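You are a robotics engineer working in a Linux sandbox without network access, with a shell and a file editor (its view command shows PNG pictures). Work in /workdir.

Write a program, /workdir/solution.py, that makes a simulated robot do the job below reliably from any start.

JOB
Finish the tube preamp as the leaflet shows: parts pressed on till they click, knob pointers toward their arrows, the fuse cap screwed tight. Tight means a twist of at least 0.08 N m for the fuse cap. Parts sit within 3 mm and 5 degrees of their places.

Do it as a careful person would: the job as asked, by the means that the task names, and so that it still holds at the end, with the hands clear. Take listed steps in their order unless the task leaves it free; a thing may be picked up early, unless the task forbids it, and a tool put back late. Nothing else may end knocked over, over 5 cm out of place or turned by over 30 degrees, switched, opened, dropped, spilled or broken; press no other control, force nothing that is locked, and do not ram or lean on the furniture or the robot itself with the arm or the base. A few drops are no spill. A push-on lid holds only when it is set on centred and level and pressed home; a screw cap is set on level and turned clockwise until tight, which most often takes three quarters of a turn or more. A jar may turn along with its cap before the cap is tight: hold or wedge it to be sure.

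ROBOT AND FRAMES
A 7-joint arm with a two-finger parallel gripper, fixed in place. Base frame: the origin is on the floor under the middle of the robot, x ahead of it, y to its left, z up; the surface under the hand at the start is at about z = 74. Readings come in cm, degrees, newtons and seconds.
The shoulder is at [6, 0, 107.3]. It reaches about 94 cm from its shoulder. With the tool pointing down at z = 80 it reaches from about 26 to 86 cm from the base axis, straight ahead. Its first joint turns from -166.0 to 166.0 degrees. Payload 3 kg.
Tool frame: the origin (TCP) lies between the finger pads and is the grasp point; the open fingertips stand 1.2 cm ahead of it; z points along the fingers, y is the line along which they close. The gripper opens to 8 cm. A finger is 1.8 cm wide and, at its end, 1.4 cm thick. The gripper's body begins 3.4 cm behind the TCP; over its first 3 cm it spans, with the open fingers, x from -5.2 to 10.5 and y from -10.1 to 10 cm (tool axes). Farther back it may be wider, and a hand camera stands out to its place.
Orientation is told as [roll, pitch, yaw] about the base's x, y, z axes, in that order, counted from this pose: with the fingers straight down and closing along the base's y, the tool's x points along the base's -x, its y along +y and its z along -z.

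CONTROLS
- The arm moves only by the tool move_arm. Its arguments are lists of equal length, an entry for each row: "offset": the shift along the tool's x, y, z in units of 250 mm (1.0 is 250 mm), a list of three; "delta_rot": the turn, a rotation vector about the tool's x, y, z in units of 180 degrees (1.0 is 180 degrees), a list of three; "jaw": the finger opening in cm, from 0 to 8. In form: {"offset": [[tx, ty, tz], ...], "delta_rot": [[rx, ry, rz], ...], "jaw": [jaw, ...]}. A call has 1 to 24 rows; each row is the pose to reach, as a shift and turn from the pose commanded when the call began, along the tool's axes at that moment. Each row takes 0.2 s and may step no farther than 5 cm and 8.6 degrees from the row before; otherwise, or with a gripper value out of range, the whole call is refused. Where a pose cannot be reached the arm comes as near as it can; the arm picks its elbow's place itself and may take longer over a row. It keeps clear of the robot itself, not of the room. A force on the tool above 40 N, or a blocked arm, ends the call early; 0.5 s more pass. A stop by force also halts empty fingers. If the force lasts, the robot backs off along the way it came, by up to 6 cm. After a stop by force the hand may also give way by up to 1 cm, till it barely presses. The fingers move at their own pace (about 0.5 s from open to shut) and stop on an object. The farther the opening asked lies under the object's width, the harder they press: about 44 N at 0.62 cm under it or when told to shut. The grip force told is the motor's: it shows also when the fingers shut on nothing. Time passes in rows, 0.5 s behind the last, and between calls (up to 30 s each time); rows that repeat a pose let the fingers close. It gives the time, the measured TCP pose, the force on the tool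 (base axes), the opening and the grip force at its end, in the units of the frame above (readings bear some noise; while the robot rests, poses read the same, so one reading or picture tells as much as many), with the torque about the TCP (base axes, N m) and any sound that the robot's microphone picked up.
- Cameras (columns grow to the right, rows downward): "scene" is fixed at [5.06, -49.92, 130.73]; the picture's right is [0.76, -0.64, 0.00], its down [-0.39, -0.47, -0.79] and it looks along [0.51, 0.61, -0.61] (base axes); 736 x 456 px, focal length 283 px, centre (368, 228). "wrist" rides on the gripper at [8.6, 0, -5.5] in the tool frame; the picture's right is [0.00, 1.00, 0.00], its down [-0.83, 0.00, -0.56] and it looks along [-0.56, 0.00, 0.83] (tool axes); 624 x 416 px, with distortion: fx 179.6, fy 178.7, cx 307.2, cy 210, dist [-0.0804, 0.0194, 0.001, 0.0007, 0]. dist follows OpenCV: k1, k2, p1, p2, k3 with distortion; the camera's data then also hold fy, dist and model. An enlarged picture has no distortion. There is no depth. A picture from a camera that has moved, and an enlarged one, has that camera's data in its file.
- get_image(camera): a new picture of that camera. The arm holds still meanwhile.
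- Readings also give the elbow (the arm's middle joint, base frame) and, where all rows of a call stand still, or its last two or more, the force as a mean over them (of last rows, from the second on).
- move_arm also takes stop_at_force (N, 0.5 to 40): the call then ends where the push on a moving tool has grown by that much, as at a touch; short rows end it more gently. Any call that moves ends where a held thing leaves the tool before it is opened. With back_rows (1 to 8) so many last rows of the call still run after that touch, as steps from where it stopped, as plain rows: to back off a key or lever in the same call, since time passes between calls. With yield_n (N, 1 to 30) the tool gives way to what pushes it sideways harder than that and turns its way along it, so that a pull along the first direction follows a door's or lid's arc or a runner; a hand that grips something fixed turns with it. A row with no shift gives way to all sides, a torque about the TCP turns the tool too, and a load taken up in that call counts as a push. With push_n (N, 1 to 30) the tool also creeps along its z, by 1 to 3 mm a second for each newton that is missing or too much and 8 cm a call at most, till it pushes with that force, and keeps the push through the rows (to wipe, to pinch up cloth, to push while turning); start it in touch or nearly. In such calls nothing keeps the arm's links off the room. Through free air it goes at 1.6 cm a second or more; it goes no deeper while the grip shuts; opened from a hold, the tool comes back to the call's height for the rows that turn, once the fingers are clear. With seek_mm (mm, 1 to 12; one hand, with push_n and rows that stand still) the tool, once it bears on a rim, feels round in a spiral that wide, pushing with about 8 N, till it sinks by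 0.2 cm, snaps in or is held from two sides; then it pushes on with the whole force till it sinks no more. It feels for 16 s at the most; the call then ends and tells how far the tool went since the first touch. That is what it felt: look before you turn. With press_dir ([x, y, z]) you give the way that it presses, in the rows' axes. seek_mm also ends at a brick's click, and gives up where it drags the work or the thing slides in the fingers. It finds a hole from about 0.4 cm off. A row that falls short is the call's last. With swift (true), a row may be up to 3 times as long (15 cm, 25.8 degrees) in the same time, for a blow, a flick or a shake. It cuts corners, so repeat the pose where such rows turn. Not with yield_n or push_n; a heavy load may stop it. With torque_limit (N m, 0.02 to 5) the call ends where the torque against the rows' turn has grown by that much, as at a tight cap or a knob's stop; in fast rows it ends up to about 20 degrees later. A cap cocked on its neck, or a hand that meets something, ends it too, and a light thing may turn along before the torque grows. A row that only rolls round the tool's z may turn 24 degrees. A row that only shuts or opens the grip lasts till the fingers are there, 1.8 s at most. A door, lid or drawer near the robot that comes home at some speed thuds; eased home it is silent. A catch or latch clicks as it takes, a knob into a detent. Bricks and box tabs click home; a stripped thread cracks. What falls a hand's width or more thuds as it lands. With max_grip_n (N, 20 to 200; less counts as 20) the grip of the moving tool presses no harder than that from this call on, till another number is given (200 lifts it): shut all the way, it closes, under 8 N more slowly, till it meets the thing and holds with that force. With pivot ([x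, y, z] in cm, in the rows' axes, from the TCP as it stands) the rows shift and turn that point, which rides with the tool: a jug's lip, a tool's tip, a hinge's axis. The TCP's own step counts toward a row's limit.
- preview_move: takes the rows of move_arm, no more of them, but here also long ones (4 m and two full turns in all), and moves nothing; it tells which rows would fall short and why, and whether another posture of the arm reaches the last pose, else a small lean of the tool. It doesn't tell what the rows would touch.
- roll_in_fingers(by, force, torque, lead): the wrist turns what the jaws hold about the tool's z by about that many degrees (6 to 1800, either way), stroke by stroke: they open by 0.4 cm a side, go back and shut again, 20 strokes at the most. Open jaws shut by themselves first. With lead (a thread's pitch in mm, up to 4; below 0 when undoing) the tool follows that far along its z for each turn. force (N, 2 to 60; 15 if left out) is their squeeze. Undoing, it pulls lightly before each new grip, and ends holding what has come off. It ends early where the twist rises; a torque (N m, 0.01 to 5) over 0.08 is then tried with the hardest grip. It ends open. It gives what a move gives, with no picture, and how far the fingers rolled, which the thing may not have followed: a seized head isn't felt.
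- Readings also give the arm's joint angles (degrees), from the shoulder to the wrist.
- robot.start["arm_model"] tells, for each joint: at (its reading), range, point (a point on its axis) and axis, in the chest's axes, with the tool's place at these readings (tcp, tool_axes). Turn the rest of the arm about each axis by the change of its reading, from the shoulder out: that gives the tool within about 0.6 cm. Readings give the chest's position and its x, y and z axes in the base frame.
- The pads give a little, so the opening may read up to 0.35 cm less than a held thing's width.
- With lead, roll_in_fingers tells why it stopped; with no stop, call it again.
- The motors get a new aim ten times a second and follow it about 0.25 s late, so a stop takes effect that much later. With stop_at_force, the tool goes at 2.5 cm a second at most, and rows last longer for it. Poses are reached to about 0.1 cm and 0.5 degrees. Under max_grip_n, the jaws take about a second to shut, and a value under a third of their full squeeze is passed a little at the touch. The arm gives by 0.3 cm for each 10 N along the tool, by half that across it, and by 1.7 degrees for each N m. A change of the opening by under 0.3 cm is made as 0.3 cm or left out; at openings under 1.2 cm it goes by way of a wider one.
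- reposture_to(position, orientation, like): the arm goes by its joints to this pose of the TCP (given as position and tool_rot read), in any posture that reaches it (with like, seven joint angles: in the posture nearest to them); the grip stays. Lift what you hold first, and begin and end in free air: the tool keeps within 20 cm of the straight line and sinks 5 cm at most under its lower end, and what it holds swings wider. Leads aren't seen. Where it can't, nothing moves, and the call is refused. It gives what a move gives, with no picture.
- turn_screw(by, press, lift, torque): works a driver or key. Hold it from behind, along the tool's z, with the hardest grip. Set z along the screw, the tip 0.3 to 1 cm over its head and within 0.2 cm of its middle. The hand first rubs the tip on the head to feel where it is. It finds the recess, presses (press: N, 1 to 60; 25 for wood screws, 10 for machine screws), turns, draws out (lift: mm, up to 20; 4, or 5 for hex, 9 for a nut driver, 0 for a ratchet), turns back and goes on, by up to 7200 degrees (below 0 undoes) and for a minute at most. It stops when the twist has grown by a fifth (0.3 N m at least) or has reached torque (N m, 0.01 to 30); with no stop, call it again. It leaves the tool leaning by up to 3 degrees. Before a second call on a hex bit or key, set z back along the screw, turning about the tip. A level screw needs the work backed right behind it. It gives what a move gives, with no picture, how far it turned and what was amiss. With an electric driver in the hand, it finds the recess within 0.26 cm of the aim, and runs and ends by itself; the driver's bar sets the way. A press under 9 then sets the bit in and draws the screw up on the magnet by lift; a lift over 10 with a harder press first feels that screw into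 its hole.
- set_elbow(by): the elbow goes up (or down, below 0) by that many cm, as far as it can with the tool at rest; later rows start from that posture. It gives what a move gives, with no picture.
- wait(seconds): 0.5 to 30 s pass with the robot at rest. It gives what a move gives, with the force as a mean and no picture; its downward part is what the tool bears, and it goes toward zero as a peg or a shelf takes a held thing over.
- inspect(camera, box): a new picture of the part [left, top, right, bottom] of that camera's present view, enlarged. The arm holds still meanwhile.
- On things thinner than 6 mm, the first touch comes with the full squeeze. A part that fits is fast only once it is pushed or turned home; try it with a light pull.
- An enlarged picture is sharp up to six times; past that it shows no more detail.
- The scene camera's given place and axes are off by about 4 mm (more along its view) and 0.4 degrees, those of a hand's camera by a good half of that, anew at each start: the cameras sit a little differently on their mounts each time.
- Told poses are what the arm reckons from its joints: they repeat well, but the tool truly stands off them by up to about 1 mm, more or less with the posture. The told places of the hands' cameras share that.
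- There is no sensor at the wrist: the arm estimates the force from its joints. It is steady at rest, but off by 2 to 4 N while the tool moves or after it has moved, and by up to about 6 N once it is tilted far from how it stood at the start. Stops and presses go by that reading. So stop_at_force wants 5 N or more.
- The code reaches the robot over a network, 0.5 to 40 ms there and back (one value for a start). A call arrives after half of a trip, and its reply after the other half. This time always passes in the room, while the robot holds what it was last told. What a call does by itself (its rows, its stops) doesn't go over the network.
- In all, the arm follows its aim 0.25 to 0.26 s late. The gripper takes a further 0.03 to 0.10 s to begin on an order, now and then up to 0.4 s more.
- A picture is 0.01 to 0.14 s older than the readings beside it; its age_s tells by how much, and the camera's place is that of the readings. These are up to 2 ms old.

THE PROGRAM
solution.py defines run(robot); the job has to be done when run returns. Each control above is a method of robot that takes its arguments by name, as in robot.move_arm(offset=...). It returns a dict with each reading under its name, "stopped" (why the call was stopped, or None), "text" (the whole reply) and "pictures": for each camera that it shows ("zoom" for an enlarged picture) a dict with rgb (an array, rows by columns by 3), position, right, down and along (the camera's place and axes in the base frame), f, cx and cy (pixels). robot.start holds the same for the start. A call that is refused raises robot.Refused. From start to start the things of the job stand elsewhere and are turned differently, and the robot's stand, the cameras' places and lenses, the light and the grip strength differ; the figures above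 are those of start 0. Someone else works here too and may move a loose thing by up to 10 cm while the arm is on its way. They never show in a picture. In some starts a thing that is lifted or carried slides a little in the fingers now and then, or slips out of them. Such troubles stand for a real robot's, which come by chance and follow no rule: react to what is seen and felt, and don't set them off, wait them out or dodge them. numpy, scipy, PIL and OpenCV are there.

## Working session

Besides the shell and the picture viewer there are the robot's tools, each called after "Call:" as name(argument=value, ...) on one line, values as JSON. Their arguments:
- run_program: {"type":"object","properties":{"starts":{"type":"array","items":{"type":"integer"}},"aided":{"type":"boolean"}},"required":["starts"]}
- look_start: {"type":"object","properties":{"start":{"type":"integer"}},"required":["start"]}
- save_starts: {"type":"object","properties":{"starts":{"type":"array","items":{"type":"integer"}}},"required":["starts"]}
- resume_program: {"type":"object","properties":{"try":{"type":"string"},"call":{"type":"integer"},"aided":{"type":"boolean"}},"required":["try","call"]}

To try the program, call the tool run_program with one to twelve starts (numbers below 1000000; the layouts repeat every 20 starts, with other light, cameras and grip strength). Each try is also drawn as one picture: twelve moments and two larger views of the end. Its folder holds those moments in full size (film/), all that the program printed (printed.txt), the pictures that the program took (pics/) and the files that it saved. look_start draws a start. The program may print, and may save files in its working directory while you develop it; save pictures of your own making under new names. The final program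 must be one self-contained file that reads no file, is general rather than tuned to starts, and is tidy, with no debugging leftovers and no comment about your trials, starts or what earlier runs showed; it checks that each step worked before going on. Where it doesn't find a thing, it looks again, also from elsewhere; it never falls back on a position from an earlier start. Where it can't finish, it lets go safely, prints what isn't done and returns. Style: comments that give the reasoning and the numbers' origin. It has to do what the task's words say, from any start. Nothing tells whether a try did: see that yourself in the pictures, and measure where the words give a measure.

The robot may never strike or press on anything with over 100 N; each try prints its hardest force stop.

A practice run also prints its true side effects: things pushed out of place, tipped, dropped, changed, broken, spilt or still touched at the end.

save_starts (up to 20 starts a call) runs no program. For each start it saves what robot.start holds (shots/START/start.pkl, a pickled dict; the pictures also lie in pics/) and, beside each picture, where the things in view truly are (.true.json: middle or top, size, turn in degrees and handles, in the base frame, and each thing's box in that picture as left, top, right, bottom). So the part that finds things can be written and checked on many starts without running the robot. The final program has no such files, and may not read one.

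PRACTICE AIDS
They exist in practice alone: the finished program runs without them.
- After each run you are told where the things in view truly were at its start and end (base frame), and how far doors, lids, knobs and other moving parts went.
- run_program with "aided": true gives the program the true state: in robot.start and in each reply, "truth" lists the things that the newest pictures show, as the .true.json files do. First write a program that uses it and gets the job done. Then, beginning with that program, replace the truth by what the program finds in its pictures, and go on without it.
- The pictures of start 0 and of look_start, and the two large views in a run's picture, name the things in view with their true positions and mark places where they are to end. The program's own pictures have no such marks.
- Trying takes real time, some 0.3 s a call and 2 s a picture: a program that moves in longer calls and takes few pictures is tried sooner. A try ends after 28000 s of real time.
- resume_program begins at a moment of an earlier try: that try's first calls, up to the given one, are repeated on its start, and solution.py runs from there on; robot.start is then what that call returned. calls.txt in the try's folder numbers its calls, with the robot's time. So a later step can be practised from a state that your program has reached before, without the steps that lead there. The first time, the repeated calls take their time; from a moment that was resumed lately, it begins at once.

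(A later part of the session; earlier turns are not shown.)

```bash
cd /workdir; cat src/60_planning.py; cat dev/trace.py
```

```text
# ---------------------------------------------------------------------------------------------
# Planning
# ---------------------------------------------------------------------------------------------

@dataclass(eq=False)
class Part:
    kind: Kind
    frame: np.ndarray  # where it was last seen
    lost: bool = False  # it has to be looked for before it is taken
    confirmed: bool = False  # a close look has just shown that it has not moved
    socket: tuple = None  # where it is installed

    @property
    def middle(self):
        return point_of(self.frame, self.kind.middle)

    @property
    def upright(self):
        return self.frame[2, 2] > 0.98


class World:
    """Where the fixtures and the parts are, and what the hand holds."""

    def __init__(self):
        self.fixtures, self.parts = {}, []
        self.held = self.grip = self.in_hand = None  # a part, and its pose in the tool frame

    def place(self, fixture, frame):
        """Notes a fixture's pose; what is installed on the chassis goes with it."""
        for part in self.parts:
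            if fixture is CHASSIS and part.socket:
                part.frame = frame @ np.linalg.inv(self.fixtures[CHASSIS]) @ part.frame
        self.fixtures[fixture] = frame

    def solids(self, *without):
        things = list(self.fixtures.items())
        things += [(part.kind, part.frame) for part in self.parts
                   if not part.lost and part not in (*without, self.held)]
        return [solid.at(frame) for shape, frame in things for solid in shape.solids]

    def on_deck(self):
        """What may hide the chassis's marks: its power transformer, and the parts on or over it."""
        return [CHASSIS.solids[1].at(self.fixtures[CHASSIS]),
                *[solid.at(part.frame) for part in self.parts if part.socket or part is self.held
                  for solid in part.kind.solids]]

    def loose(self, kind=None):
        return [part for part in self.parts if part.socket is None and kind in (None, part.kind)]

    def seat(self, socket, height):
        """The pose of a part whose foot is that high over the deck, at a socket."""
        return self.fixtures[CHASSIS] @ pose(place=(*socket, DECK + height))


TRAVEL_ROOM = 2.5  # kept from everything while the arm moves fast
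HOVER = 7.0  # the hand comes down on a part, or with one, from this far above
# The room wanted at a grip, since fits are good to about 0.1 and poses to half a degree: for
# the fingers, for the hand's body, and between the open fingers and the part itself.
FINGER_ROOM, HAND_ROOM, JAW_ROOM = 0.1, 0.3, 0.25
AMPLE = 0.35  # more room than this beyond what is wanted is of no more use


@dataclass
class Grip:
    taking: np.ndarray  # the tool's pose as it closes
    pose: np.ndarray  # the tool in the part's frame, once the fingers have set the part straight
    width: float  # of the part between the fingers
    opening: float
    room: float  # beyond what is wanted
    merit: float

    @property
    def lean(self):
        """The angle between the fingers and the part's axis; 0 is from its top."""
        return tilt_of(self.pose)


@dataclass
class Move:
    """How to take a part, and the pose that it is to be brought to: at a socket or on the mat."""
    part: Part
    grip: Grip
    goal: np.ndarray
    socket: tuple
    merit: float


def way_out(tools):
    """As nearly up as the tool can go without its fingers moving toward the part."""
    closing = tools[..., :3, 1]
    return unit(Z - closing[..., 2:] * closing)


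def tilt_of(tools):
    return np.degrees(np.arccos(np.clip(-tools[..., 2, 2], -1, 1)))


def finger_room(tools, openings, solids):
    sides = pose(spin(Z, [0, 180]))[:, None] @ pose(place=np.reshape(openings, (-1, 1)) * Y / 2)
    return room_for(FINGER_SKIN, tools @ sides, solids, 1).min(0)


def grip_poses(roll, turn, lean, skew, hold, short, aside):
    """Tool poses in a part's frame.

    The tool is turned about the part's axis, leans from it, and is rolled about its own z: by 0
    or 180 to close across the part, by 90 or 270 to close on its ends, and by `skew` more. Its
    grasp point stays `short` of the axis and `aside` from it, at the height `hold`.
    """
    rotation = spin(Z, turn) @ spin(Y, -lean) @ DOWN @ spin(Z, roll + skew)
    return pose(rotation, hold[:, None] * Z) @ pose(place=aside[:, None] * X - short[:, None] * Z)


class Planner:
    def __init__(self, arm, world):
        self.arm, self.model, self.world = arm, arm.model, world
        self.dice = np.random.default_rng(0)

    def riders(self):
        """Point clouds of all that moves with the tool."""
        skins = HAND_SKIN + [np.vstack([solid.skin(1) for solid in fingers(self.arm.width)])]
        if self.world.held:
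            skins.append(carry(self.world.in_hand, self.world.held.kind.skin))
        return skins

    def route(self, goal, joints):
        """Up, across and down to a pose, as low as is clear; or None.

        The way across is straight in the joints, so that the wrist turns the way it can.
        """
        start, solids, riders = self.arm.tool, self.world.solids(), self.riders()
        for rise in (0, 3, 6, 10, 15, 21):
            ends = np.array([start, goal])
            ends[:, 2, 3] = height = ends[:, 2, 3].max() + rise
            (first, last), _ = self.model.solve(ends, np.array([self.arm.joints, joints]))
            for count in range(1, 200):
                angles = first + np.linspace(0, 1, count + 1)[:, None] * (last - first)
                across = self.model.forward(angles)[0]
                across[:, 2, 3] = np.maximum(across[:, 2, 3], height)
                if (length(np.diff(across[:, :3, 3], axis=0)).max() < 4
                        and length(turn_between(across[:-1], across[1:])).max() < 7):
                    break
            across[-1] = ends[1]
            if (room_for(riders, across, solids, TRAVEL_ROOM).min() >= TRAVEL_ROOM
                    and self.model.forearm_room(angles, solids).min() > 0):
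                return ends[0], across[1:], last
        return None

    def viewpoints(self, points, distance, count, without=None, avoid=()):
        """Tool poses, with their joints, that show the points from `count` different sides."""
        target, solids = points.mean(0), self.world.solids()
        # The camera sees from 12 degrees before the tool's z to the fingers, at 55 behind it.
        margin = np.degrees(np.arctan(length(points - target).max() / distance))
        sights = np.linspace(min(margin - 8, 22), max(50 - margin, 22), 3)
        tilt, yaw, sight, away = grid((0, 15, 30), np.arange(0, 360, 30), sights,
                                      distance * np.array([1, 1.3])).T
        rotations = spin(Z, self.model.bearing(target)) @ spin(Y, -tilt) @ spin(Z, yaw) @ DOWN
        ways = (rotations @ spin(Y, -sight))[:, :, 2]
        eyes = target - away[:, None] * ways
        tools = pose(rotations, eyes - rotations @ self.arm.lens[:3, 3])
        joints, good = self.model.solve(tools)
        good &= room_for(self.riders(), tools, solids, 2) >= 2
        good &= (self.model.ease(joints) > 2) & (ways[:, 2] < -0.6)
        hidden = np.zeros((len(eyes), len(points)), bool)
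        for solid in self.world.solids(without):
            hidden |= solid.hides(np.tile(points, (len(eyes), 1)),
                                  np.repeat(eyes, len(points), 0)).reshape(hidden.shape)
        merit = (-3 * hidden.mean(1) - 2 * ways[:, 2] - away / distance - tilt / 200
                 - np.abs(joints - self.arm.joints).max(1) / 900)
        chosen, taken = [], [unit(target - eye) for eye in avoid]
        while len(chosen) < count and good.any():
            # Two lines of sight tell the depth well from about 40 degrees apart.
            apart = np.min([np.full(len(ways), 0.7)] + [length(ways - way) for way in taken], 0)
            best = np.argmax(np.where(good, merit + 2 * apart, -np.inf))
            chosen.append((tools[best], joints[best]))
            taken.append(ways[best])
            good[best] = False
        return sorted(chosen, key=lambda view: abs(view[1][6] - self.arm.joints[6]))

    def judge(self, tools, widths, openings, solids):
        """For tool poses at which a grip closes or opens: the room to spare, and a merit."""
        rooms = [np.full(len(tools), AMPLE), (76 - tilt_of(tools)) / 10]  # beyond, the wrist dips
        for raised in (tools, shifted(tools, 3 * way_out(tools))):
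            rooms += [finger_room(raised, gap, solids) - FINGER_ROOM for gap in (widths, openings)]
            rooms.append((room_for(HAND_SKIN, raised, solids, 1.5) - HAND_ROOM) / 2)
        room, merit = np.min(rooms, 0), -tilt_of(tools) / 100
        # The joints take long to work out, so that is left out for the hopeless poses.
        hopeful = room > min(room.max(), 0) - 0.6
        joints, _ = self.model.solve(tools[hopeful])
        reached = self.model.forward(joints)[0]
        miss = (length(reached[:, :3, 3] - tools[hopeful, :3, 3])
                + length(turn_between(reached, tools[hopeful])) / 3)
        ease = np.minimum(self.model.ease(joints), 30)
        room[hopeful] = np.min([room[hopeful], np.where(miss > 0.05, -0.3 - miss / 3, ease / 15),
                                self.model.forearm_room(joints, solids) / 3], 0)
        merit[hopeful] += ease / 40
        room[~hopeful] -= 1
        return room, merit + 6 * room

    def grips(self, part, roll, values, solids):
        """Grips for rows of (turn, lean, skew, hold, short, aside, gap); the best first."""
        kind, by_ends = part.kind, roll % 180 != 0
        turn, lean, skew, hold, short, aside, gap = values.T
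        tools = part.frame @ grip_poses(roll, turn, lean, skew, hold, short, aside)
        straight = np.full_like(lean, 90) if by_ends else lean
        # But for the pointer of a standing knob, a part is alike all round its axis.
        poses = grip_poses(roll, turn * (kind.pointer and part.upright), straight, 0 * skew,
                           hold, short, aside)
        widths = np.full_like(gap, kind.height if by_ends else kind.width)
        openings = np.minimum(np.maximum(widths, 2 * kind.radius) + gap, OPEN)
        room, merit = self.judge(tools, widths, openings, solids)
        body = [solid.at(part.frame) for solid in kind.solids]
        own = np.minimum(finger_room(tools, openings, body) - JAW_ROOM,
                         room_for(HAND_SKIN[:3], tools, body, 1) - HAND_ROOM)
        # Shallow and crooked grips are the less sure, and a grip on the ends than one across.
        merit += (6 * np.minimum(own - room, 0) + np.minimum(own, 0.5) - 1.2 * short ** 2
                  - (skew / 25) ** 2 - ((lean - straight) / 12) ** 2 - np.abs(aside)
                  - (0.5 if by_ends else 0.4 * np.abs(hold - kind.holds[0])))
        return [(Grip(tools[k], poses[k], widths[k], openings[k], min(room[k], own[k]), merit[k]),
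                 values[k]) for k in np.argsort(-merit)]

    def top_grips(self, part, leans, solids):
        values = grid(np.arange(0, 360, 15), leans, [0], part.kind.holds, [0], [0], (0.7, 1.4, 2.4))
        return [grip for grip, _ in self.grips(part, 0, values, solids)]

    def climb(self, part, roll, low, high, solids):
        """The best grip between bounds, by drawing values ever closer round the best so far."""
        low, high = np.array(low, float), np.array(high, float)
        best = self.grips(part, roll, self.dice.uniform(low, high, (400, 7)), solids)[:10]
        for spread in (0.2, 0.14, 0.1, 0.07, 0.04):
            values = np.repeat([values for _, values in best], 10, 0)
            values = np.clip(self.dice.normal(values, spread * (high - low)), low, high)
            best = sorted(best + self.grips(part, roll, values, solids),
                          key=lambda found: -found[0].merit)[:10]
        return best[0][0]

    def side_grips(self, part, solids, to_stand):
        """Grips on a part that is not upright: to stand it up with, or else just to shift it.

        Its frame's x axis points down, so a turn of 0 comes from above. To stand it up, the
        hand leans over its top with the camera on that side: with less lean than 61 the camera
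        meets the bench now, and with more than 66 the hand does afterward.
        """
        kind, slope = part.kind, np.degrees(np.arccos(part.frame[2, 2]))
        turn, short = 40 if slope < 150 else 180, kind.short
        if to_stand:
            return [self.climb(part, 180, (-turn, 61, 0, min(kind.holds), 0.2, 0, 0.6),
                               (turn, 66, 0, max(kind.holds), short, 0, 2), solids)]
        lean = np.clip([slope - 40, slope + 40], 35, 150)
        grips = [self.climb(part, roll, (-turn, lean[0], -30, 0.25 * kind.height, 0.2, 0, 0.6),
                            (turn, lean[1], 30, 0.8 * kind.height, short, 0, 2), solids)
                 for roll in (0, 180)]
        if kind.height < OPEN - 1:
            grips += [self.climb(part, roll, (-turn, 75, -15, kind.height / 2, 0.2, -0.55, 0.6),
                                 (turn, 105, 15, kind.height / 2, short, 0.55, 2), solids)
                      for roll in (90, 270)]
        return sorted(grips, key=lambda grip: -grip.merit)

    def rests(self, part, upright):
        """Poses of a part that stands, or lies, on the mat with room around it."""
        places = grid(*[np.arange(low + 3.5, high - 3, 2.5) for low, high in MAT], [0])
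        places = carry(self.world.fixtures[BENCH], places)
        room = clearance(self.world.solids(part)[1:], places[:, None] + Z, 12)  # not the bench top
        away = np.abs(length((places - self.model.shoulder)[:, :2]) - 52)  # the best of the reach
        chosen = []
        for index in np.argsort(away / 8 - room):
            if room[index] > 4.5 and all(length(places[index] - other) > 5 for other in chosen):
                chosen.append(places[index])
        rotation = spin(Y, 0 if upright else 90 + part.kind.taper)
        turned = spin(Z, np.arange(0, 360, 20)) @ rotation
        offsets = turned @ part.kind.middle * (1, 1, 0) + Z * (part.kind.skin @ rotation[2]).min()
        return pose(turned, np.reshape(chosen[:8], (-1, 1, 3)) - offsets).reshape(-1, 4, 4)

    def seats(self, part, socket):
        """Poses of a part at home in a socket; a knob's pointer has to face the back."""
        turns = spin(Z, [0] if part.kind.pointer else np.arange(0, 360, 10))
        return self.world.seat(socket, part.kind.home) @ pose(turns)

    def best_move(self, part, grips, slack, socket=None, upright=True):
        """The best pair of one of the grips and a goal for it, or None."""
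        kind, solids = part.kind, self.world.solids(part)
        grips = [grip for grip in grips if grip.room >= -slack]
        goals = self.seats(part, socket) if socket else self.rests(part, upright)
        if not grips or len(goals) == 0:
            return None
        sequel = 0
        if not upright:  # it is laid down so as to be stood up next, even if it rolls a little
            stand = grip_poses(180, *np.array([[0, 65, 0, kind.holds[0], kind.short - 0.2, 0]]).T)
            sequel = np.min([self.judge(shifted(goals @ stand, aside * goals[:, :3, 1]),
                                        kind.width, kind.width + 2, solids)[1]
                             for aside in (-1.5, 1.5)], 0)
        moves, tried = [], set()
        for grip in grips:
            key = (np.round(grip.pose, 3) + 0.0).tobytes(), grip.opening
            if key not in tried and len(moves) < 8:
                tried.add(key)
                room, merit = self.judge(goals @ grip.pose, grip.width, grip.opening, solids)
                best = np.where(room >= -slack, merit + 2 * sequel, -np.inf).argmax()
                if room[best] >= -slack:
                    moves.append(Move(part, grip, goals[best], socket, grip.merit + merit[best]))
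        return max(moves, key=lambda move: move.merit, default=None)

    def own_move(self, part, socket, slack, solids):
        """The move of a part that gets it farthest toward its socket, or just out of the way.

        Pressing is surest along the fingers, so a part that can only be had with them leaning
        is first set down nearer. A fuse needs no pressing and would hardly stand.
        """
        if part.upright:
            choices = [((0,), socket), ((-8, 8), socket), ((-15, 15), socket)] if socket else []
            choices += [((0, -10, 10, -20, 20, -30, 30), None)]
            if part.kind is FUSE:
                choices[-1] = (choices[-1][0], socket)
            for leans, goal in choices:
                if move := self.best_move(part, self.top_grips(part, leans, solids), slack, goal):
                    return move
            return None
        grips = self.side_grips(part, solids, True)
        move = self.best_move(part, grips, -0.1, socket if part.kind is FUSE else None)
        return move or self.best_move(part, self.side_grips(part, solids, False), slack, None, False)

    def next_move(self, part, socket):
        """The part's own move; or that of a loose neighbour, if the grip is much better then."""
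        solids, others = self.world.solids(part), [p for p in self.world.loose() if p is not part]
        move = self.own_move(part, socket, 0.3, solids)
        if move and move.grip.room > 0.12:
            return move
        freer = self.own_move(part, socket, 0.3, self.world.solids(part, *others))
        if freer and (move is None or freer.grip.room > move.grip.room + 0.1):
            grip = freer.grip
            rooms = [self.judge(grip.taking[None], grip.width, grip.opening, self.world.solids(
                part, *[p for p in others if p is not other]))[0][0] for other in others]
            for index in np.argsort(rooms):
                other = others[index]
                if rooms[index] < grip.room - 0.05 and not other.lost:
                    if aside := self.own_move(other, None, 0, self.world.solids(other)):
                        return aside
        return move
# ---- development tracing (never part of the final file)
import pickle as _pk, time as _time, traceback as _tb
np.set_printoptions(precision=2, suppress=True, linewidth=200)
_LOG = []; _T = {'truth': [], 'n': 0, 'pics': 0, 't': 0, 'b': None}
_out = open('trace.txt', 'w')
def say(*a): print(*a, file=_out, flush=True)
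_NAMES = {'transformer': 'plug-in transformer', 'shield': 'tube shield'}
def true_of(kind, frame):
    m = point_of(frame, kind.middle); c = [t for t in _T['truth'] if t['name'] == _NAMES.get(kind.name, kind.name)]
    if not c: return 'no truth'
    t = min(c, key=lambda t: length(np.array(t['centre']) - m)); d = np.array(t['centre']) - m
    return 'true-est %s tilt %s/%.0f' % (d, t['tilt'], np.degrees(np.arccos(np.clip(frame[2, 2], -1, 1)))) + (' yaw %s/%.1f' % (t['yaw'], yaw_of(frame)) if kind.pointer else '')
class Spy:
    def __init__(s, r): s.r = r; s.start = r.start; s.Refused = r.Refused
    def __getattr__(s, name):
        def call(**kw):
            r = getattr(s.r, name)(**kw); _T['n'] += 1; _T['t'] = r.get('time_s', _T['t']); _T['last'] = r
            if name == 'inspect': _T['pics'] += 1; _T['truth'] = r.get('truth', [])
            elif r['stopped'] or r.get('heard') or name != 'move_arm' or 'push_n' in kw:
                b = _T['b']; h = (b.arm.tool @ b.world.in_hand)[2, 3] + r['position'][2] - b.arm.tool[2, 3] if b.world.held else 0
                say('     .', _T['n'], name if name != 'move_arm' else '', {k: v for k, v in kw.items() if k not in ('offset', 'delta_rot', 'jaw', 'press_dir', 'position', 'orientation', 'like')}, r['position'], 'foot %.2f' % h, 'F', r.get('mean force', r['force']), 'w', r['gripper_width'], (r['stopped'] or '')[:90], r.get('heard', ''), r['text'][-200:].replace('\n', '|') if name == 'roll_in_fingers' else '')
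            return r
        return call
def wrap_method(cls, name, before=None, after=None):
    f = getattr(cls, name)
    def g(self, *a, **k):
        if before: before(self, *a, **k)
        r = f(self, *a, **k)
        if after: after(self, r, *a, **k)
        return r
    setattr(cls, name, g)
def wrap_function(name, after):
    f = globals()[name]
    def g(*a, **k):
        r = f(*a, **k); after(r, *a, **k); return r
    globals()[name] = g
def stamp(): return '[c%d p%d t%.0f]' % (_T['n'], _T['pics'], _T['t'])
def _take(s, part, grip): say(stamp(), 'TAKE', part.kind.name, part.middle, 'ends' if grip.width > 4 else 'lean %.0f' % grip.lean, 'tilt %.0f short %.2f open %.2f room %.2f' % (tilt_of(grip.taking), length(grip.pose[:2, 3]), grip.opening, grip.room))
wrap_method(Builder, 'take', _take)
wrap_method(Builder, 'set_down', lambda s, p, g: say(stamp(), ' SET DOWN', 'upright' if g[2, 2] > .9 else 'lying', g[:3, 3]))
wrap_method(Builder, 'install', lambda s, p, so, g: say(stamp(), ' INSTALL', so, g[:3, 3]))
def _inhand(s, r):
    w = s.world; k = w.held.kind; T = s.arm.tool
    say('    in hand: width', s.arm.width, 'mid shift', point_of(r, k.middle) - point_of(w.in_hand, k.middle), 'foot', (r - w.in_hand)[:3, 3], 'turn', Rotation.from_matrix(r[:3, :3] @ w.in_hand[:3, :3].T).as_rotvec(degrees=True), '|', true_of(k, T @ w.in_hand))
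    _LOG.append(dict(what='hand', pic=_T['pics'], kind=k.name, tool=T, in_hand=w.in_hand, width=s.arm.width, truth=_T['truth']))
wrap_method(Builder, 'measure_in_hand', None, _inhand)
wrap_method(Builder, 'check_chassis', None, lambda s, r, so: say('    chassis share %.2f' % r[1], 'socket shift', point_of(r[0], (*so, 0)) - point_of(s.world.fixtures[CHASSIS], (*so, 0))) if r else None)
wrap_method(Scout, 'examine', None, lambda s, r, part, point: say(stamp(), '  examine', part.kind.name, point, r, true_of(part.kind, part.frame) if r else ''))
wrap_method(Arm, 'follow', None, lambda s, r, tools, **k: say('     ! follow short', s.stopped, s.joints, 'miss', tools[-1, :3, 3] - s.tool[:3, 3], turn_between(s.tool, tools[-1])) if not k and s.misses(tools[-1], .5, 2) else None)
wrap_method(Scout, 'scan', lambda s, c, span, *a: say(stamp(), '  scan', c, span))
wrap_method(Arm, 'look', None, lambda s, r, *a: _LOG.append(dict(what='pic', pic=_T['pics'], tool=s.tool, width=s.width, truth=_T['truth'], parts=[(p.kind.name, p.frame, p.lost, p.socket, p is _T['b'].world.held) for p in _T['b'].world.parts])))
wrap_function('pin_down', lambda r, *a: say('    pin_down %.2f' % r[1]))
wrap_function('fit_standing', lambda r, k, f, v, so: say('    standing', k.name, 'sure %.2f' % r[1], 'shift', (r[0] - f)[:2, 3], true_of(k, r[0]) if len(v) == 1 else ''))
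_init = Scout.__init__
def _new_init(s, robot): _T['b'] = s; _init(s, robot)
Scout.__init__ = _new_init
wrap_method(Trouble, '__init__', lambda s, *a: say(stamp(), 'TROUBLE', *a))
_run = run
def run(robot):
    t = _time.process_time()
    try: _run(Spy(robot))
    except Exception: say('\n'.join(l for l in _tb.format_exc().split('\n') if '^^' not in l and '~~' not in l)[-900:]); print(_tb.format_exc()[-150:])
    b = _T['b']; say(stamp(), 'END cpu %.0f' % (_time.process_time() - t))
    _pk.dump(dict(log=_LOG, mount=b.arm.mount, light=b.arm.light, fixtures={k.name: v for k, v in b.world.fixtures.items()}), open('log.pkl', 'wb'))
```

```bash
cd /workdir; cat src/70_looking.py; tail -60 runs/024_start25/trace.txt
```

```text
# ---------------------------------------------------------------------------------------------
# Getting about and looking
# ---------------------------------------------------------------------------------------------

class GiveUp(Exception):
    """The job cannot be finished."""


FLAT = np.array([1, 1, 1e-3, 1e-3, 1e-3, 3])  # the spread of a thing that only slides and turns
SURE = 0.4  # close views of a part fit it to 0.45 or more, and clutter to less than this

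# Where to look first for the parts that stand in the trays: the foot, in the tray's frame.
STOCK = [(FITTINGS_TRAY, TRANSFORMER, (7.5, 3.2, 0.8)), (FITTINGS_TRAY, LARGE_TUBE, (7.5, -3.4, 0.8)),
         (FITTINGS_TRAY, GAIN_KNOB, (0, 3.2, 0.5)), (FITTINGS_TRAY, LEVEL_KNOB, (-7, 3.2, 0.5)),
         (FITTINGS_TRAY, FUSE_CAP, (-1, -3.4, 0.5)), (FITTINGS_TRAY, FUSE, (-8.5, -3.4, 0.5)),
         *[(TUBE_TRAY, SHIELD, (x, -3.2, 0.5)) for x in (-7.5, -0.5, 6.5)]]


class Scout:
    """Moves the hand about the bench and keeps the world in step with what the camera sees."""

    def __init__(self, robot):
        self.arm, self.world = Arm(robot), World()
        self.planner = Planner(self.arm, self.world)

    def check_hold(self):
        """Notices a part that has slipped out: the fingers have closed past its width."""
        arm, world = self.arm, self.world
        if world.held and arm.width < world.grip.width - min(0.6, world.grip.width / 2):
            part, world.held = world.held, None
            part.frame, part.lost = arm.tool @ world.in_hand, True
            raise Trouble(f"the {part.kind.name} slipped out of the fingers")

    def travel(self, goal, joints=None):
        arm = self.arm
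        if joints is None:
            joints = arm.model.solve(goal[None])[0][0]
        route = self.planner.route(goal, joints)
        if route is None:
            raise Trouble("there is no clear way for the hand")
        top, across, last = route
        if arm.misses(top, 0.3, 2):
            arm.move(top, 2.5)
            self.check_hold()
        arm.follow(across)
        self.check_hold()
        if arm.misses(across[-1], 1, 3):
            # The arm has run into a joint's limit. A change of posture may sink by 5 and
            # swing wide, so it is made well above everything.
            height = max(TABLE + 30 - across[-1, 2, 3], 0)
            arm.move(shifted(arm.tool, Z * max(TABLE + 30 - arm.tool[2, 3], 0)), 2.5)
            arm.reposture(shifted(across[-1], Z * height), last)
        arm.move(goal, 2.5)
        self.check_hold()
        if arm.misses(goal, 1, 3):
            raise Trouble("the hand did not get where it was sent")

    def look(self, point, radius):
        self.arm.stay(1)  # a picture may be 0.14 s old, so the arm has to be at rest
        return self.arm.look(point, radius)

    def views_of(self, points, distance, count, targets, without=None, avoid=()):
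        """Pictures of the targets (point, radius) from each of `count` sides of the points."""
        views = []
        for tool, joints in self.planner.viewpoints(points, distance, count, without, avoid):
            self.travel(tool, joints)
            views += [self.look(*targets[0])] + [self.arm.look(*target) for target in targets[1:]]
        if not views:
            raise Trouble("the camera cannot be brought to look there")
        return views

    def close_views(self, point, radius, count=2, without=None, avoid=()):
        points = point + grid((-1.5, 1.5), (-1.5, 1.5), [0.8])
        return self.views_of(points, 17, count, [(point, radius)], without, avoid)

    def scan(self, centre, span, count=3, avoid=()):
        """Pictures that cover the bench within `span` of a point, at 0.07 cm a pixel or finer."""
        centre = np.r_[centre[:2], TABLE + 1]
        tiles = int(np.ceil(span / 15))
        ticks = (np.arange(tiles) - (tiles - 1) / 2) * 2 * span / tiles * 0.85
        targets = [(centre + offset, span / tiles * 1.1) for offset in grid(ticks, ticks, [0])]
        rim = centre + 0.8 * span * spin(Z, np.arange(0, 360, 30)) @ X
        return self.views_of(rim, 20 + 0.6 * span, count, targets, avoid=avoid)

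    def find_bench(self):
        """From the scene camera; failing that, from a sweep of the wrist camera as well."""
        arm = self.arm
        views = [View(arm.robot.start["pictures"]["scene"], np.zeros(6))]
        for turn in (0, 35, -70, None):
            frame, likeness = match_fixture(BENCH, views, pose(place=(40, 0, TABLE)), 70, 2,
                                            range(0, 360, 5))
            if likeness > 0.42:
                self.world.place(BENCH, frame)
                # Till it is measured, the leaflet is kept clear of as if it stood well forward.
                self.world.place(LEAFLET, frame @ pose(place=(15, 0, 0)))
                return
            if turn is None:
                raise GiveUp("the bench is not in sight")
            arm.move(pose(spin(Z, turn)) @ arm.tool, 3)
            views.append(self.look(point_of(arm.tool @ arm.lens, 30 * Z), 99))

    def place_fixture(self, fixture, views, guess, span, step, yaws):
        """Matches and fits a fixture within `span` of a guess, with more pictures if need be."""
        for attempt in range(3):
            frame, likeness = match_fixture(fixture, views, guess, span + 4 * attempt, step, yaws)
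            if likeness > 0.25:
                return self.world.place(fixture, fit(fixture, frame, views, FLAT, WIDE_REACHES)[0])
            views = views + self.scan(guess[:3, 3], 25, 1, [view.eye for view in views])
        raise GiveUp(f"the {fixture.name} is not in sight")

    def follow_fixtures(self, views):
        """Takes a new place for the chassis or a tray where the views fit that clearly better."""
        for fixture in (CHASSIS, TUBE_TRAY, FITTINGS_TRAY):
            old = self.world.fixtures[fixture]
            if plan_view(views, carry(old, grid((-8, 0, 8), (-5, 5), [fixture.level])))[1].mean() > 0.6:
                new, likeness = match_fixture(fixture, views, old, 13, 0.6, range(-45, 46, 3))
                new, share = fit(fixture, new, views, FLAT, WIDE_REACHES)
                if likeness > 0.3 and share > 1.3 * fit(fixture, old, views, FLAT / 20, [0.07])[1]:
                    self.world.place(fixture, new)

    def measure_light(self, views):
        """The light's tint, from the bare wood in front of the leaflet and beside the mat."""
        wood = np.vstack([grid(np.arange(3, 15), np.arange(-40, 40, 2), [0.2]),
                          grid(np.arange(-30, 0, 2), [-22, -20, -18, 34, 36, 38], [0.2])])
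        wood, solids = carry(self.world.fixtures[BENCH], wood), self.world.solids()
        tones = [view.sample(view.project(wood))[view.shows(wood, solids)] for view in views]
        self.arm.light[:] = np.median(np.vstack(tones), 0) / WOOD

    def measure_chassis(self):
        """Fits the chassis from four sides, which also tells how the camera sits on its mount."""
        world = self.world
        for _ in range(3):
            frame = world.fixtures[CHASSIS]
            views = self.views_of(carry(frame, grid((-10, 10), (-6, 6), [DECK + 2])), 21, 4,
                                  [(point_of(frame, DECK * Z), 12)])
            self.place_fixture(CHASSIS, views, frame, 13, 0.7, range(0, 360, 5))
            mount = self.arm.mount.copy()
            frame, share = fit(CHASSIS, world.fixtures[CHASSIS], views, FLAT,
                               (0.3, 0.3, 0.2, 0.2, 0.1, 0.1, 0.05, 0.03), world.on_deck(),
                               calibrate=True)
            if share > 0.45:
                return world.place(CHASSIS, frame)
            self.arm.mount[:] = mount
        raise GiveUp("the chassis cannot be made out")

    def take_stock(self, tray, views):
        """Fits a tray and the parts that belong in it; any that is not there counts as lost."""
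        world = self.world
        self.place_fixture(tray, views, world.fixtures[tray], 13, 0.5, range(-30, 31, 3))
        parts = [Part(kind, world.fixtures[tray] @ pose(place=foot))
                 for holder, kind, foot in STOCK if holder is tray]
        world.parts += parts
        for part in parts:
            part.frame, sure = fit_standing(part.kind, part.frame, views, world.solids(part))
            part.lost = sure < 0.3

    def survey(self):
        world = self.world
        self.find_bench()
        bench, views = world.fixtures[BENCH], []
        for y in (-22, 22):
            views += self.views_of(carry(bench, grid((-20, 15), (y - 18, y + 18), [1])), 40, 1,
                                   [(point_of(bench, (-3, y + aside, 1)), 24) for aside in (-10, 10)])
        self.place_fixture(BENCH, views, bench, 4, 0.7, range(-6, 7))
        for fixture, place, span, step, yaws in (
                (CHASSIS, (0, 0, 0), 25, 0.7, range(0, 360, 5)),
                (TUBE_TRAY, (0, 25, 0), 15, 0.5, range(-30, 31, 3)),
                (FITTINGS_TRAY, (0, -25, 0), 15, 0.5, range(-30, 31, 3)),
                (LEAFLET, (19, 0, 0), 6, 0.3, range(-10, 11))):
            self.place_fixture(fixture, views, world.fixtures[BENCH] @ pose(place=place),
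                               span, step, yaws)
        self.measure_light(views)
        self.measure_chassis()
        fittings = self.scan(world.fixtures[FITTINGS_TRAY][:3, 3], 14, 2)
        self.take_stock(FITTINGS_TRAY, fittings)
        # The small tubes have rolled out of their rack, as far as 21 from the tray's middle.
        tubes = self.scan(world.fixtures[TUBE_TRAY][:3, 3], 25)
        self.take_stock(TUBE_TRAY, tubes)
        world.place(BENCH, fit(BENCH, world.fixtures[BENCH], views + fittings + tubes, FLAT,
                               WIDE_REACHES, world.solids()[1:])[0])
        world.parts += [Part(SMALL_TUBE, world.fixtures[TUBE_TRAY], lost=True) for _ in range(3)]
        self.pick_out(SMALL_TUBE, tubes, world.fixtures[TUBE_TRAY][:3, 3], 26)

    def examine(self, part, point):
        """Looks closely for a part near a point, and notes its pose if it is there."""
        kind, solids = part.kind, self.world.solids(part)
        radius = kind.height / 2 + 2.4
        views = self.close_views(point, radius, 2, part)
        frame, sure = pin_down(kind, views, point, 2.5, solids)
        if SURE - 0.12 < sure < SURE + 0.1:  # a third side settles a doubt
            point = point_of(frame, kind.middle)
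            views += self.close_views(point, radius, 1, part, [view.eye for view in views])
            frame, sure = pin_down(kind, views, point, 2.5, solids)
        if sure > SURE:
            frame = at_rest(kind, frame, solids)
            if kind.pointer and frame[2, 2] > 0.99:
                frame = fit_standing(kind, frame, views, solids)[0]
            part.frame, part.lost = frame, False
        return sure > SURE

    def pick_out(self, kind, views, centre, span):
        """Spots the lost parts of a kind in wide views, and examines the likeliest spots."""
        tried = []
        for frame, sure in spot_parts(kind, views, centre, span, self.world.solids(), 80, 1.5):
            lost = [part for part in self.world.loose(kind) if part.lost]
            middle = point_of(frame, kind.middle)
            if not lost or sure < 0.15 or len(tried) == 7:
                break
            if (all(length(middle - other) > 1.8 for other in tried)
                    and fits_in(kind, frame, self.world.solids())):
                tried.append(middle)
                self.examine(lost[0], middle)

    def find(self, part):
        """Finds a lost part: where it was, else ever wider round there, else on the whole bench."""
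        world, kind = self.world, part.kind
        last = part.middle
        last[2] = min(last[2], floor_under(last[None, :2], world.solids())[0] + kind.height / 2 + 0.8)
        if self.examine(part, last):
            return
        areas = carry(world.fixtures[BENCH], grid((-22, 8), (-40, 0, 40), [0]))
        for centre, span in [(last, 14), (last, 25), *[(area, 26) for area in areas]]:
            views = self.scan(centre, span)
            self.follow_fixtures(views)
            self.pick_out(kind, views, centre, span)
            if not part.lost:
                return
        raise GiveUp(f"a {kind.name} is nowhere in sight")
     ! follow short None [ -25.5   50.3   50.4   96.8  -35.2   66.9 -144.3] miss [0.22 0.18 0.76] [0. 0. 0.]
[c517 p90 t759] TAKE fuse [64.51 -9.45 76.1 ] lean 0 tilt 0 short 0.00 open 3.00 room 0.35
    standing fuse sure 0.67 shift [-0.01  0.03] true-est [ 0.01 -0.08  0.  ] tilt 0/0
    in hand: width 0.51 mid shift [-0.03 -0.01  0.02] foot [ 0.11 -0.01  0.01] turn [ 0.01  4.92 -0.  ] | true-est [ 0.03 -0.07  0.01] tilt 1/0
[c530 p92 t780]  INSTALL (9.5, -4) [74.02 19.02 78.8 ]
    chassis share 0.84 socket shift [-0.05 -0.    0.  ]
    in hand: width 0.49 mid shift [-0.11 -0.    0.08] foot [-0.04 -0.01  0.08] turn [ 0.04  2.58 -0.  ] | true-est [-0.02  0.02 -0.04] tilt 0/0
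     . 544  {'push_n': 9} [73.98, 19.07, 82.42] foot 79.15 F [-0.09, -0.86, 2.41] w 0.49   
[c547 p94 t803] TAKE fuse cap [71.95 -9.64 76.07] lean 0 tilt 0 short 0.00 open 4.62 room 0.35
    standing fuse cap sure 0.62 shift [ 0.02 -0.01] true-est [ 0.03 -0.06  0.03] tilt 0/0
    in hand: width 2.19 mid shift [ 0.09  0.01 -0.03] foot [ 0.    0.01 -0.03] turn [-0.06 -3.14 -0.  ] | true-est [-0.01 -0.04  0.03] tilt 0/0
[c559 p96 t821]  INSTALL (9.5, -4) [74.02 19.02 79.7 ]
    chassis share 0.73 socket shift [-0.02 -0.    0.  ]
    in hand: width 2.19 mid shift [ 0.13  0.   -0.  ] foot [ 0.12  0.01 -0.  ] turn [-0.03 -0.67 -0.  ] | true-est [-0.03 -0.01 -0.03] tilt 0/0
     . 573  {'push_n': 9} [74.0, 18.99, 83.16] foot 80.54 F [1.29, -0.07, 2.74] w 2.19   
     . 574  {'push_n': 9, 'seek_mm': 4} [73.98, 18.99, 82.23] foot 79.61 F [-1.01, -2.02, 8.79] w 2.19 stopped in row 3: it sank and bears again, or is held from two sides; the commanded pose i  
     . 575 roll_in_fingers {'by': 700, 'force': 20, 'torque': 0.12, 'lead': 1.2} [73.96, 19.04, 82.05] foot 79.43 F [0.5, 0.93, 2.94] w 3.51   .3, 46.0, -0.9, 87.6, 1.5, 47.0, 53.7]|elbow: [33.4, 7.9, 123.29]|chest position: [-0.0, -0.02, 107.29]|chest axes: [[1.0, 0.0, 0.0], [0.0, 1.0, 0.0], [0.0, 0.0, 1.0]]|fingers rolled: 700.0|strokes: 5
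     . 576 roll_in_fingers {'by': 700, 'force': 20, 'torque': 0.12, 'lead': 1.2} [73.96, 19.01, 81.99] foot 79.37 F [1.25, 2.06, 1.4] w 3.53 the twist at the wrist rose to the torque asked for  .28]|chest position: [-0.0, -0.02, 107.29]|chest axes: [[1.0, 0.0, 0.0], [0.0, 1.0, 0.0], [0.0, 0.0, 1.0]]|fingers rolled: 356.0|strokes: 4|stopped: the twist at the wrist rose to the torque asked for
[c579 p98 t925] TAKE gain knob [73.17 -3.13 75.48] lean 0 tilt 0 short 0.00 open 4.30 room 0.35
    standing gain knob sure 0.80 shift [-0.01  0.01] true-est [0.04 0.02 0.03] tilt 0/0 yaw -91.0/-88.5
    in hand: width 1.99 mid shift [-0.12 -0.04  0.05] foot [-0.14 -0.03  0.05] turn [-0.03 -1.1  -3.54] | true-est [0.06 0.01 0.02] tilt 0/0 yaw -91.0/-87.8
[c590 p100 t939]  INSTALL (-8.5, -5) [59.21  8.73 79.  ]
    chassis share 0.86 socket shift [-0.03 -0.01  0.  ]
    in hand: width 1.99 mid shift [-0.11 -0.    0.08] foot [-0.08 -0.    0.08] turn [-0.01  1.56 -2.64] | true-est [-0.02 -0.03  0.03] tilt 0/0 yaw 29.0/32.3
     . 600  {'push_n': 9} [59.16, 8.75, 81.04] foot 79.12 F [0.5, 1.48, 3.8] w 1.99   
     . 601  {'push_n': 16} [59.17, 8.75, 81.03] foot 79.11 F [-1.34, 0.28, 15.59] w 1.99   
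     . 602  {'push_n': 20} [59.14, 8.71, 80.96] foot 79.04 F [-2.86, -0.26, 19.52] w 1.99  snap 
     ! follow short None [ -24.7   27.4   32.   128.3  -27.6   31.  -153.4] miss [ 0.09 -0.11  0.65] [0.4 0.2 0.1]
[c605 p102 t961] TAKE level knob [66.17 -2.91 75.48] lean 0 tilt 0 short 0.00 open 4.30 room 0.35
    standing level knob sure 0.73 shift [-0.01 -0.  ] true-est [0.04 0.01 0.03] tilt 0/0 yaw -91.0/-94.9
    in hand: width 2.01 mid shift [-0.05 -0.    0.04] foot [-0.02  0.    0.04] turn [-0.06  1.73  6.23] | true-est [ 0.02 -0.01  0.03] tilt 0/0 yaw -91.0/-89.9
[c618 p104 t981]  INSTALL (-0.5, -5) [66.03 12.93 79.  ]
    chassis share 0.80 socket shift [-0.02 -0.03  0.  ]
    in hand: width 2.01 mid shift [0.01 0.   0.01] foot [0.03 0.   0.01] turn [-0.05  1.19  4.01] | true-est [-0.04 -0.08  0.01] tilt 0/0 yaw 30.0/31.8
     . 631  {'push_n': 9} [66.03, 12.95, 80.98] foot 79.13 F [0.21, 0.63, 3.62] w 2.01   
     . 632  {'push_n': 16} [66.03, 12.96, 80.97] foot 79.12 F [-3.83, -0.46, 16.0] w 2.01   
     . 633  {'push_n': 20} [66.03, 12.97, 80.96] foot 79.11 F [-5.35, -1.02, 20.09] w 2.01   
     . 634  {'push_n': 24} [66.03, 12.97, 80.96] foot 79.11 F [-4.18, -1.88, 23.63] w 2.01   
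     . 635  {'push_n': 27} [66.03, 12.97, 80.95] foot 79.10 F [-4.18, -0.35, 26.97] w 2.01   
     . 636  {'push_n': 30} [66.02, 12.97, 80.95] foot 79.10 F [-2.79, -1.09, 29.93] w 2.01   
     ! follow short None [ -4.8  33.   17.2 113.3 -17.5  35.8 -37.6] miss [0.28 0.09 1.63] [-0.8  -0.5   0.07]
[c641 p106 t1012] TROUBLE the level knob did not click
Traceback (most recent call last):
  File "solution.py", line 1879, in run
    try: _run(Spy(robot))
  File "solution.py", line 1816, in run
    Builder(robot).work()
  File "solution.py", line 1804, in work
    self.attempt(world.loose(kind), socket)
  File "solution.py", line 1808, in attempt
    self.advance(parts, socket)
  File "solution.py", line 1789, in advance
    return self.install(move.part, move.socket, move.goal)
  File "solution.py", line 1846, in g
    r = f(self, *a, **k)
  File "solution.py", line 1727, in install
    raise Trouble(f"the {kind.name} did not click")
<run_path>.Trouble: the level knob did not click

[c641 p106 t1012] END cpu 53
```

```bash
cd /workdir; for s in 23 30 35 36 38; do echo == $s; awk '/TAKE gain knob/{p=1} p' runs/024_start$s/trace.txt | grep -v "^  File\|^    [a-z]*[ .(]\|Traceback" | cut -c1-170; done; for s in 27; do echo == $s; awk '/TAKE gain knob/{p=1} p' runs/023_start$s/trace.txt | cut -c1-170; done
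```

```text
== 23
[c507 p88 t804] TAKE gain knob [ 64.14 -13.02  75.49] lean 0 tilt 0 short 0.00 open 4.30 room 0.35
[c518 p90 t819]  INSTALL (-8.5, -5) [51.35 18.61 79.  ]
[c536 p92 t842] TAKE level knob [ 57.15 -12.86  75.49] lean 0 tilt 0 short 0.00 open 4.30 room 0.35
[c548 p94 t857]  INSTALL (-0.5, -5) [50.68 10.64 79.  ]
[c568 p96 t883] END cpu 41
== 30
[c544 p95 t821] TAKE gain knob [68.99 -4.   75.47] lean 0 tilt 0 short 0.00 open 3.60 room 0.28
[c555 p97 t834]  INSTALL (-8.5, -5) [69.81 12.07 79.  ]
[c572 p99 t860] TAKE level knob [61.98 -4.02 75.48] lean 0 tilt 0 short 0.00 open 4.30 room 0.35
[c584 p101 t875]  INSTALL (-0.5, -5) [66.46 19.34 79.  ]
[c605 p103 t906] TROUBLE the level knob did not click
    try: _run(Spy(robot))
    Builder(robot).work()
<run_path>.Trouble: the level knob did not click

[c605 p103 t906] END cpu 54
== 35
[c548 p95 t816] TAKE gain knob [77.72 -7.95 75.49] lean 15 tilt 15 short 0.00 open 4.30 room 0.35
[c560 p97 t840]  INSTALL (-8.5, -5) [85.62 18.98 79.  ]
[c582 p99 t871] TROUBLE the gain knob did not click
    try: _run(Spy(robot))
    Builder(robot).work()
<run_path>.Trouble: the gain knob did not click

[c582 p99 t871] END cpu 52
== 36
[c523 p92 t778] TAKE gain knob [ 63.93 -18.68  75.48] lean 0 tilt 0 short 0.00 open 4.30 room 0.34
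[c534 p94 t793]  INSTALL (-8.5, -5) [69.38 -4.78 79.  ]
[c558 p96 t827] TROUBLE the gain knob did not click
    try: _run(Spy(robot))
    Builder(robot).work()
<run_path>.Trouble: the gain knob did not click

[c558 p96 t827] END cpu 40
== 38
[c543 p95 t821] TAKE gain knob [60.64 34.74 75.49] lean 0 tilt 0 short 0.00 open 4.30 room 0.35
[c555 p97 t836]  INSTALL (-8.5, -5) [45.99 52.91 79.  ]
[c575 p99 t867] TAKE level knob [55.76 29.74 75.49] lean 0 tilt 0 short 0.00 open 4.30 room 0.35
[c588 p101 t887]  INSTALL (-0.5, -5) [39.   49.02 79.  ]
[c608 p103 t916] TROUBLE the level knob did not click
    try: _run(Spy(robot))
    Builder(robot).work()
<run_path>.Trouble: the level knob did not click

[c608 p103 t916] END cpu 47
== 27
[c494 p87 t778] TAKE gain knob [63.05 -3.67 75.49] lean 0 tilt 0 short 0.00 open 3.60 room 0.28
    standing gain knob sure 0.81 shift [ 0.   -0.02] true-est [ 0.05 -0.    0.02] tilt 0/0 yaw -91.0/-92.6
    in hand: width 2.02 mid shift [-0.07 -0.01  0.04] foot [-0.08 -0.01  0.04] turn [ 0.03 -0.69  2.79] | true-est [ 0.04 -0.04  0.02] tilt 0/0 yaw -91.0/-89.6
[c505 p89 t792]  INSTALL (-8.5, -5) [57.72 13.01 79.  ]
    chassis share 0.86 socket shift [-0.02  0.06  0.  ]
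    in hand: width 2.02 mid shift [-0.07 -0.02  0.06] foot [-0.08 -0.02  0.06] turn [-0.01 -0.78  2.85] | true-est [ 0.02 -0.01 -0.04] tilt 0/0 yaw -2.0/-0.5
     . 518  {'push_n': 9} [57.73, 13.03, 80.97] foot 79.10 F [-1.74, -1.42, 5.03] w 2.02   
     . 519  {'push_n': 16} [57.73, 13.04, 80.94] foot 79.07 F [-5.3, -1.1, 15.46] w 2.02   
     . 520  {'push_n': 20} [57.69, 13.04, 80.87] foot 79.00 F [-7.73, -1.63, 19.51] w 2.02  snap 
[c523 p91 t815] TAKE level knob [56.05 -3.56 75.48] lean 0 tilt 0 short 0.00 open 3.60 room 0.28
    standing level knob sure 0.79 shift [-0.02  0.01] true-est [ 0.08 -0.06  0.02] tilt 0/0 yaw -91.0/-91.2
[c533 p92 t830] TROUBLE the fingers did not get hold of the level knob
    pin_down 0.00
[c542 p94 t836]   examine level knob [56.02 -3.54 75.48] False 
[c542 p94 t836]   scan [56.02 -3.54 75.48] 14
    pin_down 0.60
    standing level knob sure 0.67 shift [ 0.01 -0.01] 
[c565 p99 t864]   examine level knob [ 60.6  -11.5   75.48] True true-est [ 0.01 -0.1   0.04] tilt 0/0 yaw -79.0/-77.9
[c565 p99 t864] TAKE level knob [ 60.59 -11.5   75.46] lean 0 tilt 0 short 0.00 open 3.60 room 0.27
    standing level knob sure 0.80 shift [ 0.   -0.03] true-est [ 0.01 -0.07  0.04] tilt 0/0 yaw -79.0/-75.3
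    in hand: width 1.99 mid shift [-0.09 -0.01  0.06] foot [-0.09 -0.01  0.06] turn [ 0.08 -0.26 -6.1 ] | true-est [-0.   -0.06  0.04] tilt 0/0 yaw -79.0/-77.6
[c576 p101 t879]  INSTALL (-0.5, -5) [65.72 12.91 79.  ]
    chassis share 0.83 socket shift [-0.02  0.01 -0.  ]
    in hand: width 1.99 mid shift [-0.01 -0.01 -0.03] foot [ 0.02 -0.01 -0.03] turn [ 0.05  1.46 -2.53] | true-est [-0.03 -0.05  0.04] tilt 0/0 yaw -2.0/-0.5
     . 589  {'push_n': 9} [65.7, 12.9, 81.0] foot 79.06 F [-2.16, -2.62, 5.31] w 1.99   
     . 590  {'push_n': 16} [65.7, 12.9, 80.99] foot 79.05 F [-6.09, -3.74, 15.03] w 1.99   
     . 591  {'push_n': 20} [65.7, 12.91, 80.98] foot 79.04 F [-8.12, -4.31, 19.73] w 1.99   
     . 592  {'push_n': 24} [65.71, 12.91, 80.97] foot 79.03 F [-9.71, -4.8, 23.58] w 1.99   
     . 593  {'push_n': 27} [65.72, 12.9, 80.95] foot 79.01 F [-10.08, -3.87, 26.64] w 1.99   
     . 594  {'push_n': 30} [65.72, 12.94, 80.94] foot 79.00 F [-11.85, -4.46, 29.5] w 1.99  snap 
[c597 p103 t909] END cpu 38
```

```bash
cd /workdir; ls runs/024_start25 runs/024_start25/film; cat runs/024_start25/printed.txt | tail; tail -22 runs/024_start25/calls.txt | cut -c1-250
```

```text
runs/024_start25:
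calls.txt
film
film.png
log.pkl
pics
printed.txt
solution.py
trace.txt

runs/024_start25/film:
00_0s.png
01_37s.png
02_80s.png
03_120s.png
04_170s.png
05_252s.png
06_315s.png
07_437s.png
08_607s.png
09_752s.png
10_887s.png
11_1012s.png
the level knob did not click
**k)
  File "solution.py", line 1727, in install
    raise Trouble(f"the {kind.name} did not click")
<run_path>.Trouble: the level knob did not click

620 986.4 s move_arm
621 987.3 s move_arm
622 988.0 s move_arm
623 988.0 s inspect
624 988.8 s move_arm
625 988.8 s inspect
626 991.1 s move_arm
627 991.9 s move_arm
628 992.6 s move_arm
629 993.3 s move_arm
630 994.0 s move_arm
631 996.3 s move_arm
632 998.4 s move_arm
633 1000.5 s move_arm
634 1002.7 s move_arm
635 1004.8 s move_arm
636 1006.9 s move_arm
637 1007.6 s move_arm
638 1008.7 s move_arm
639 1009.5 s move_arm
640 1010.6 s move_arm
641 1012.5 s move_arm
```

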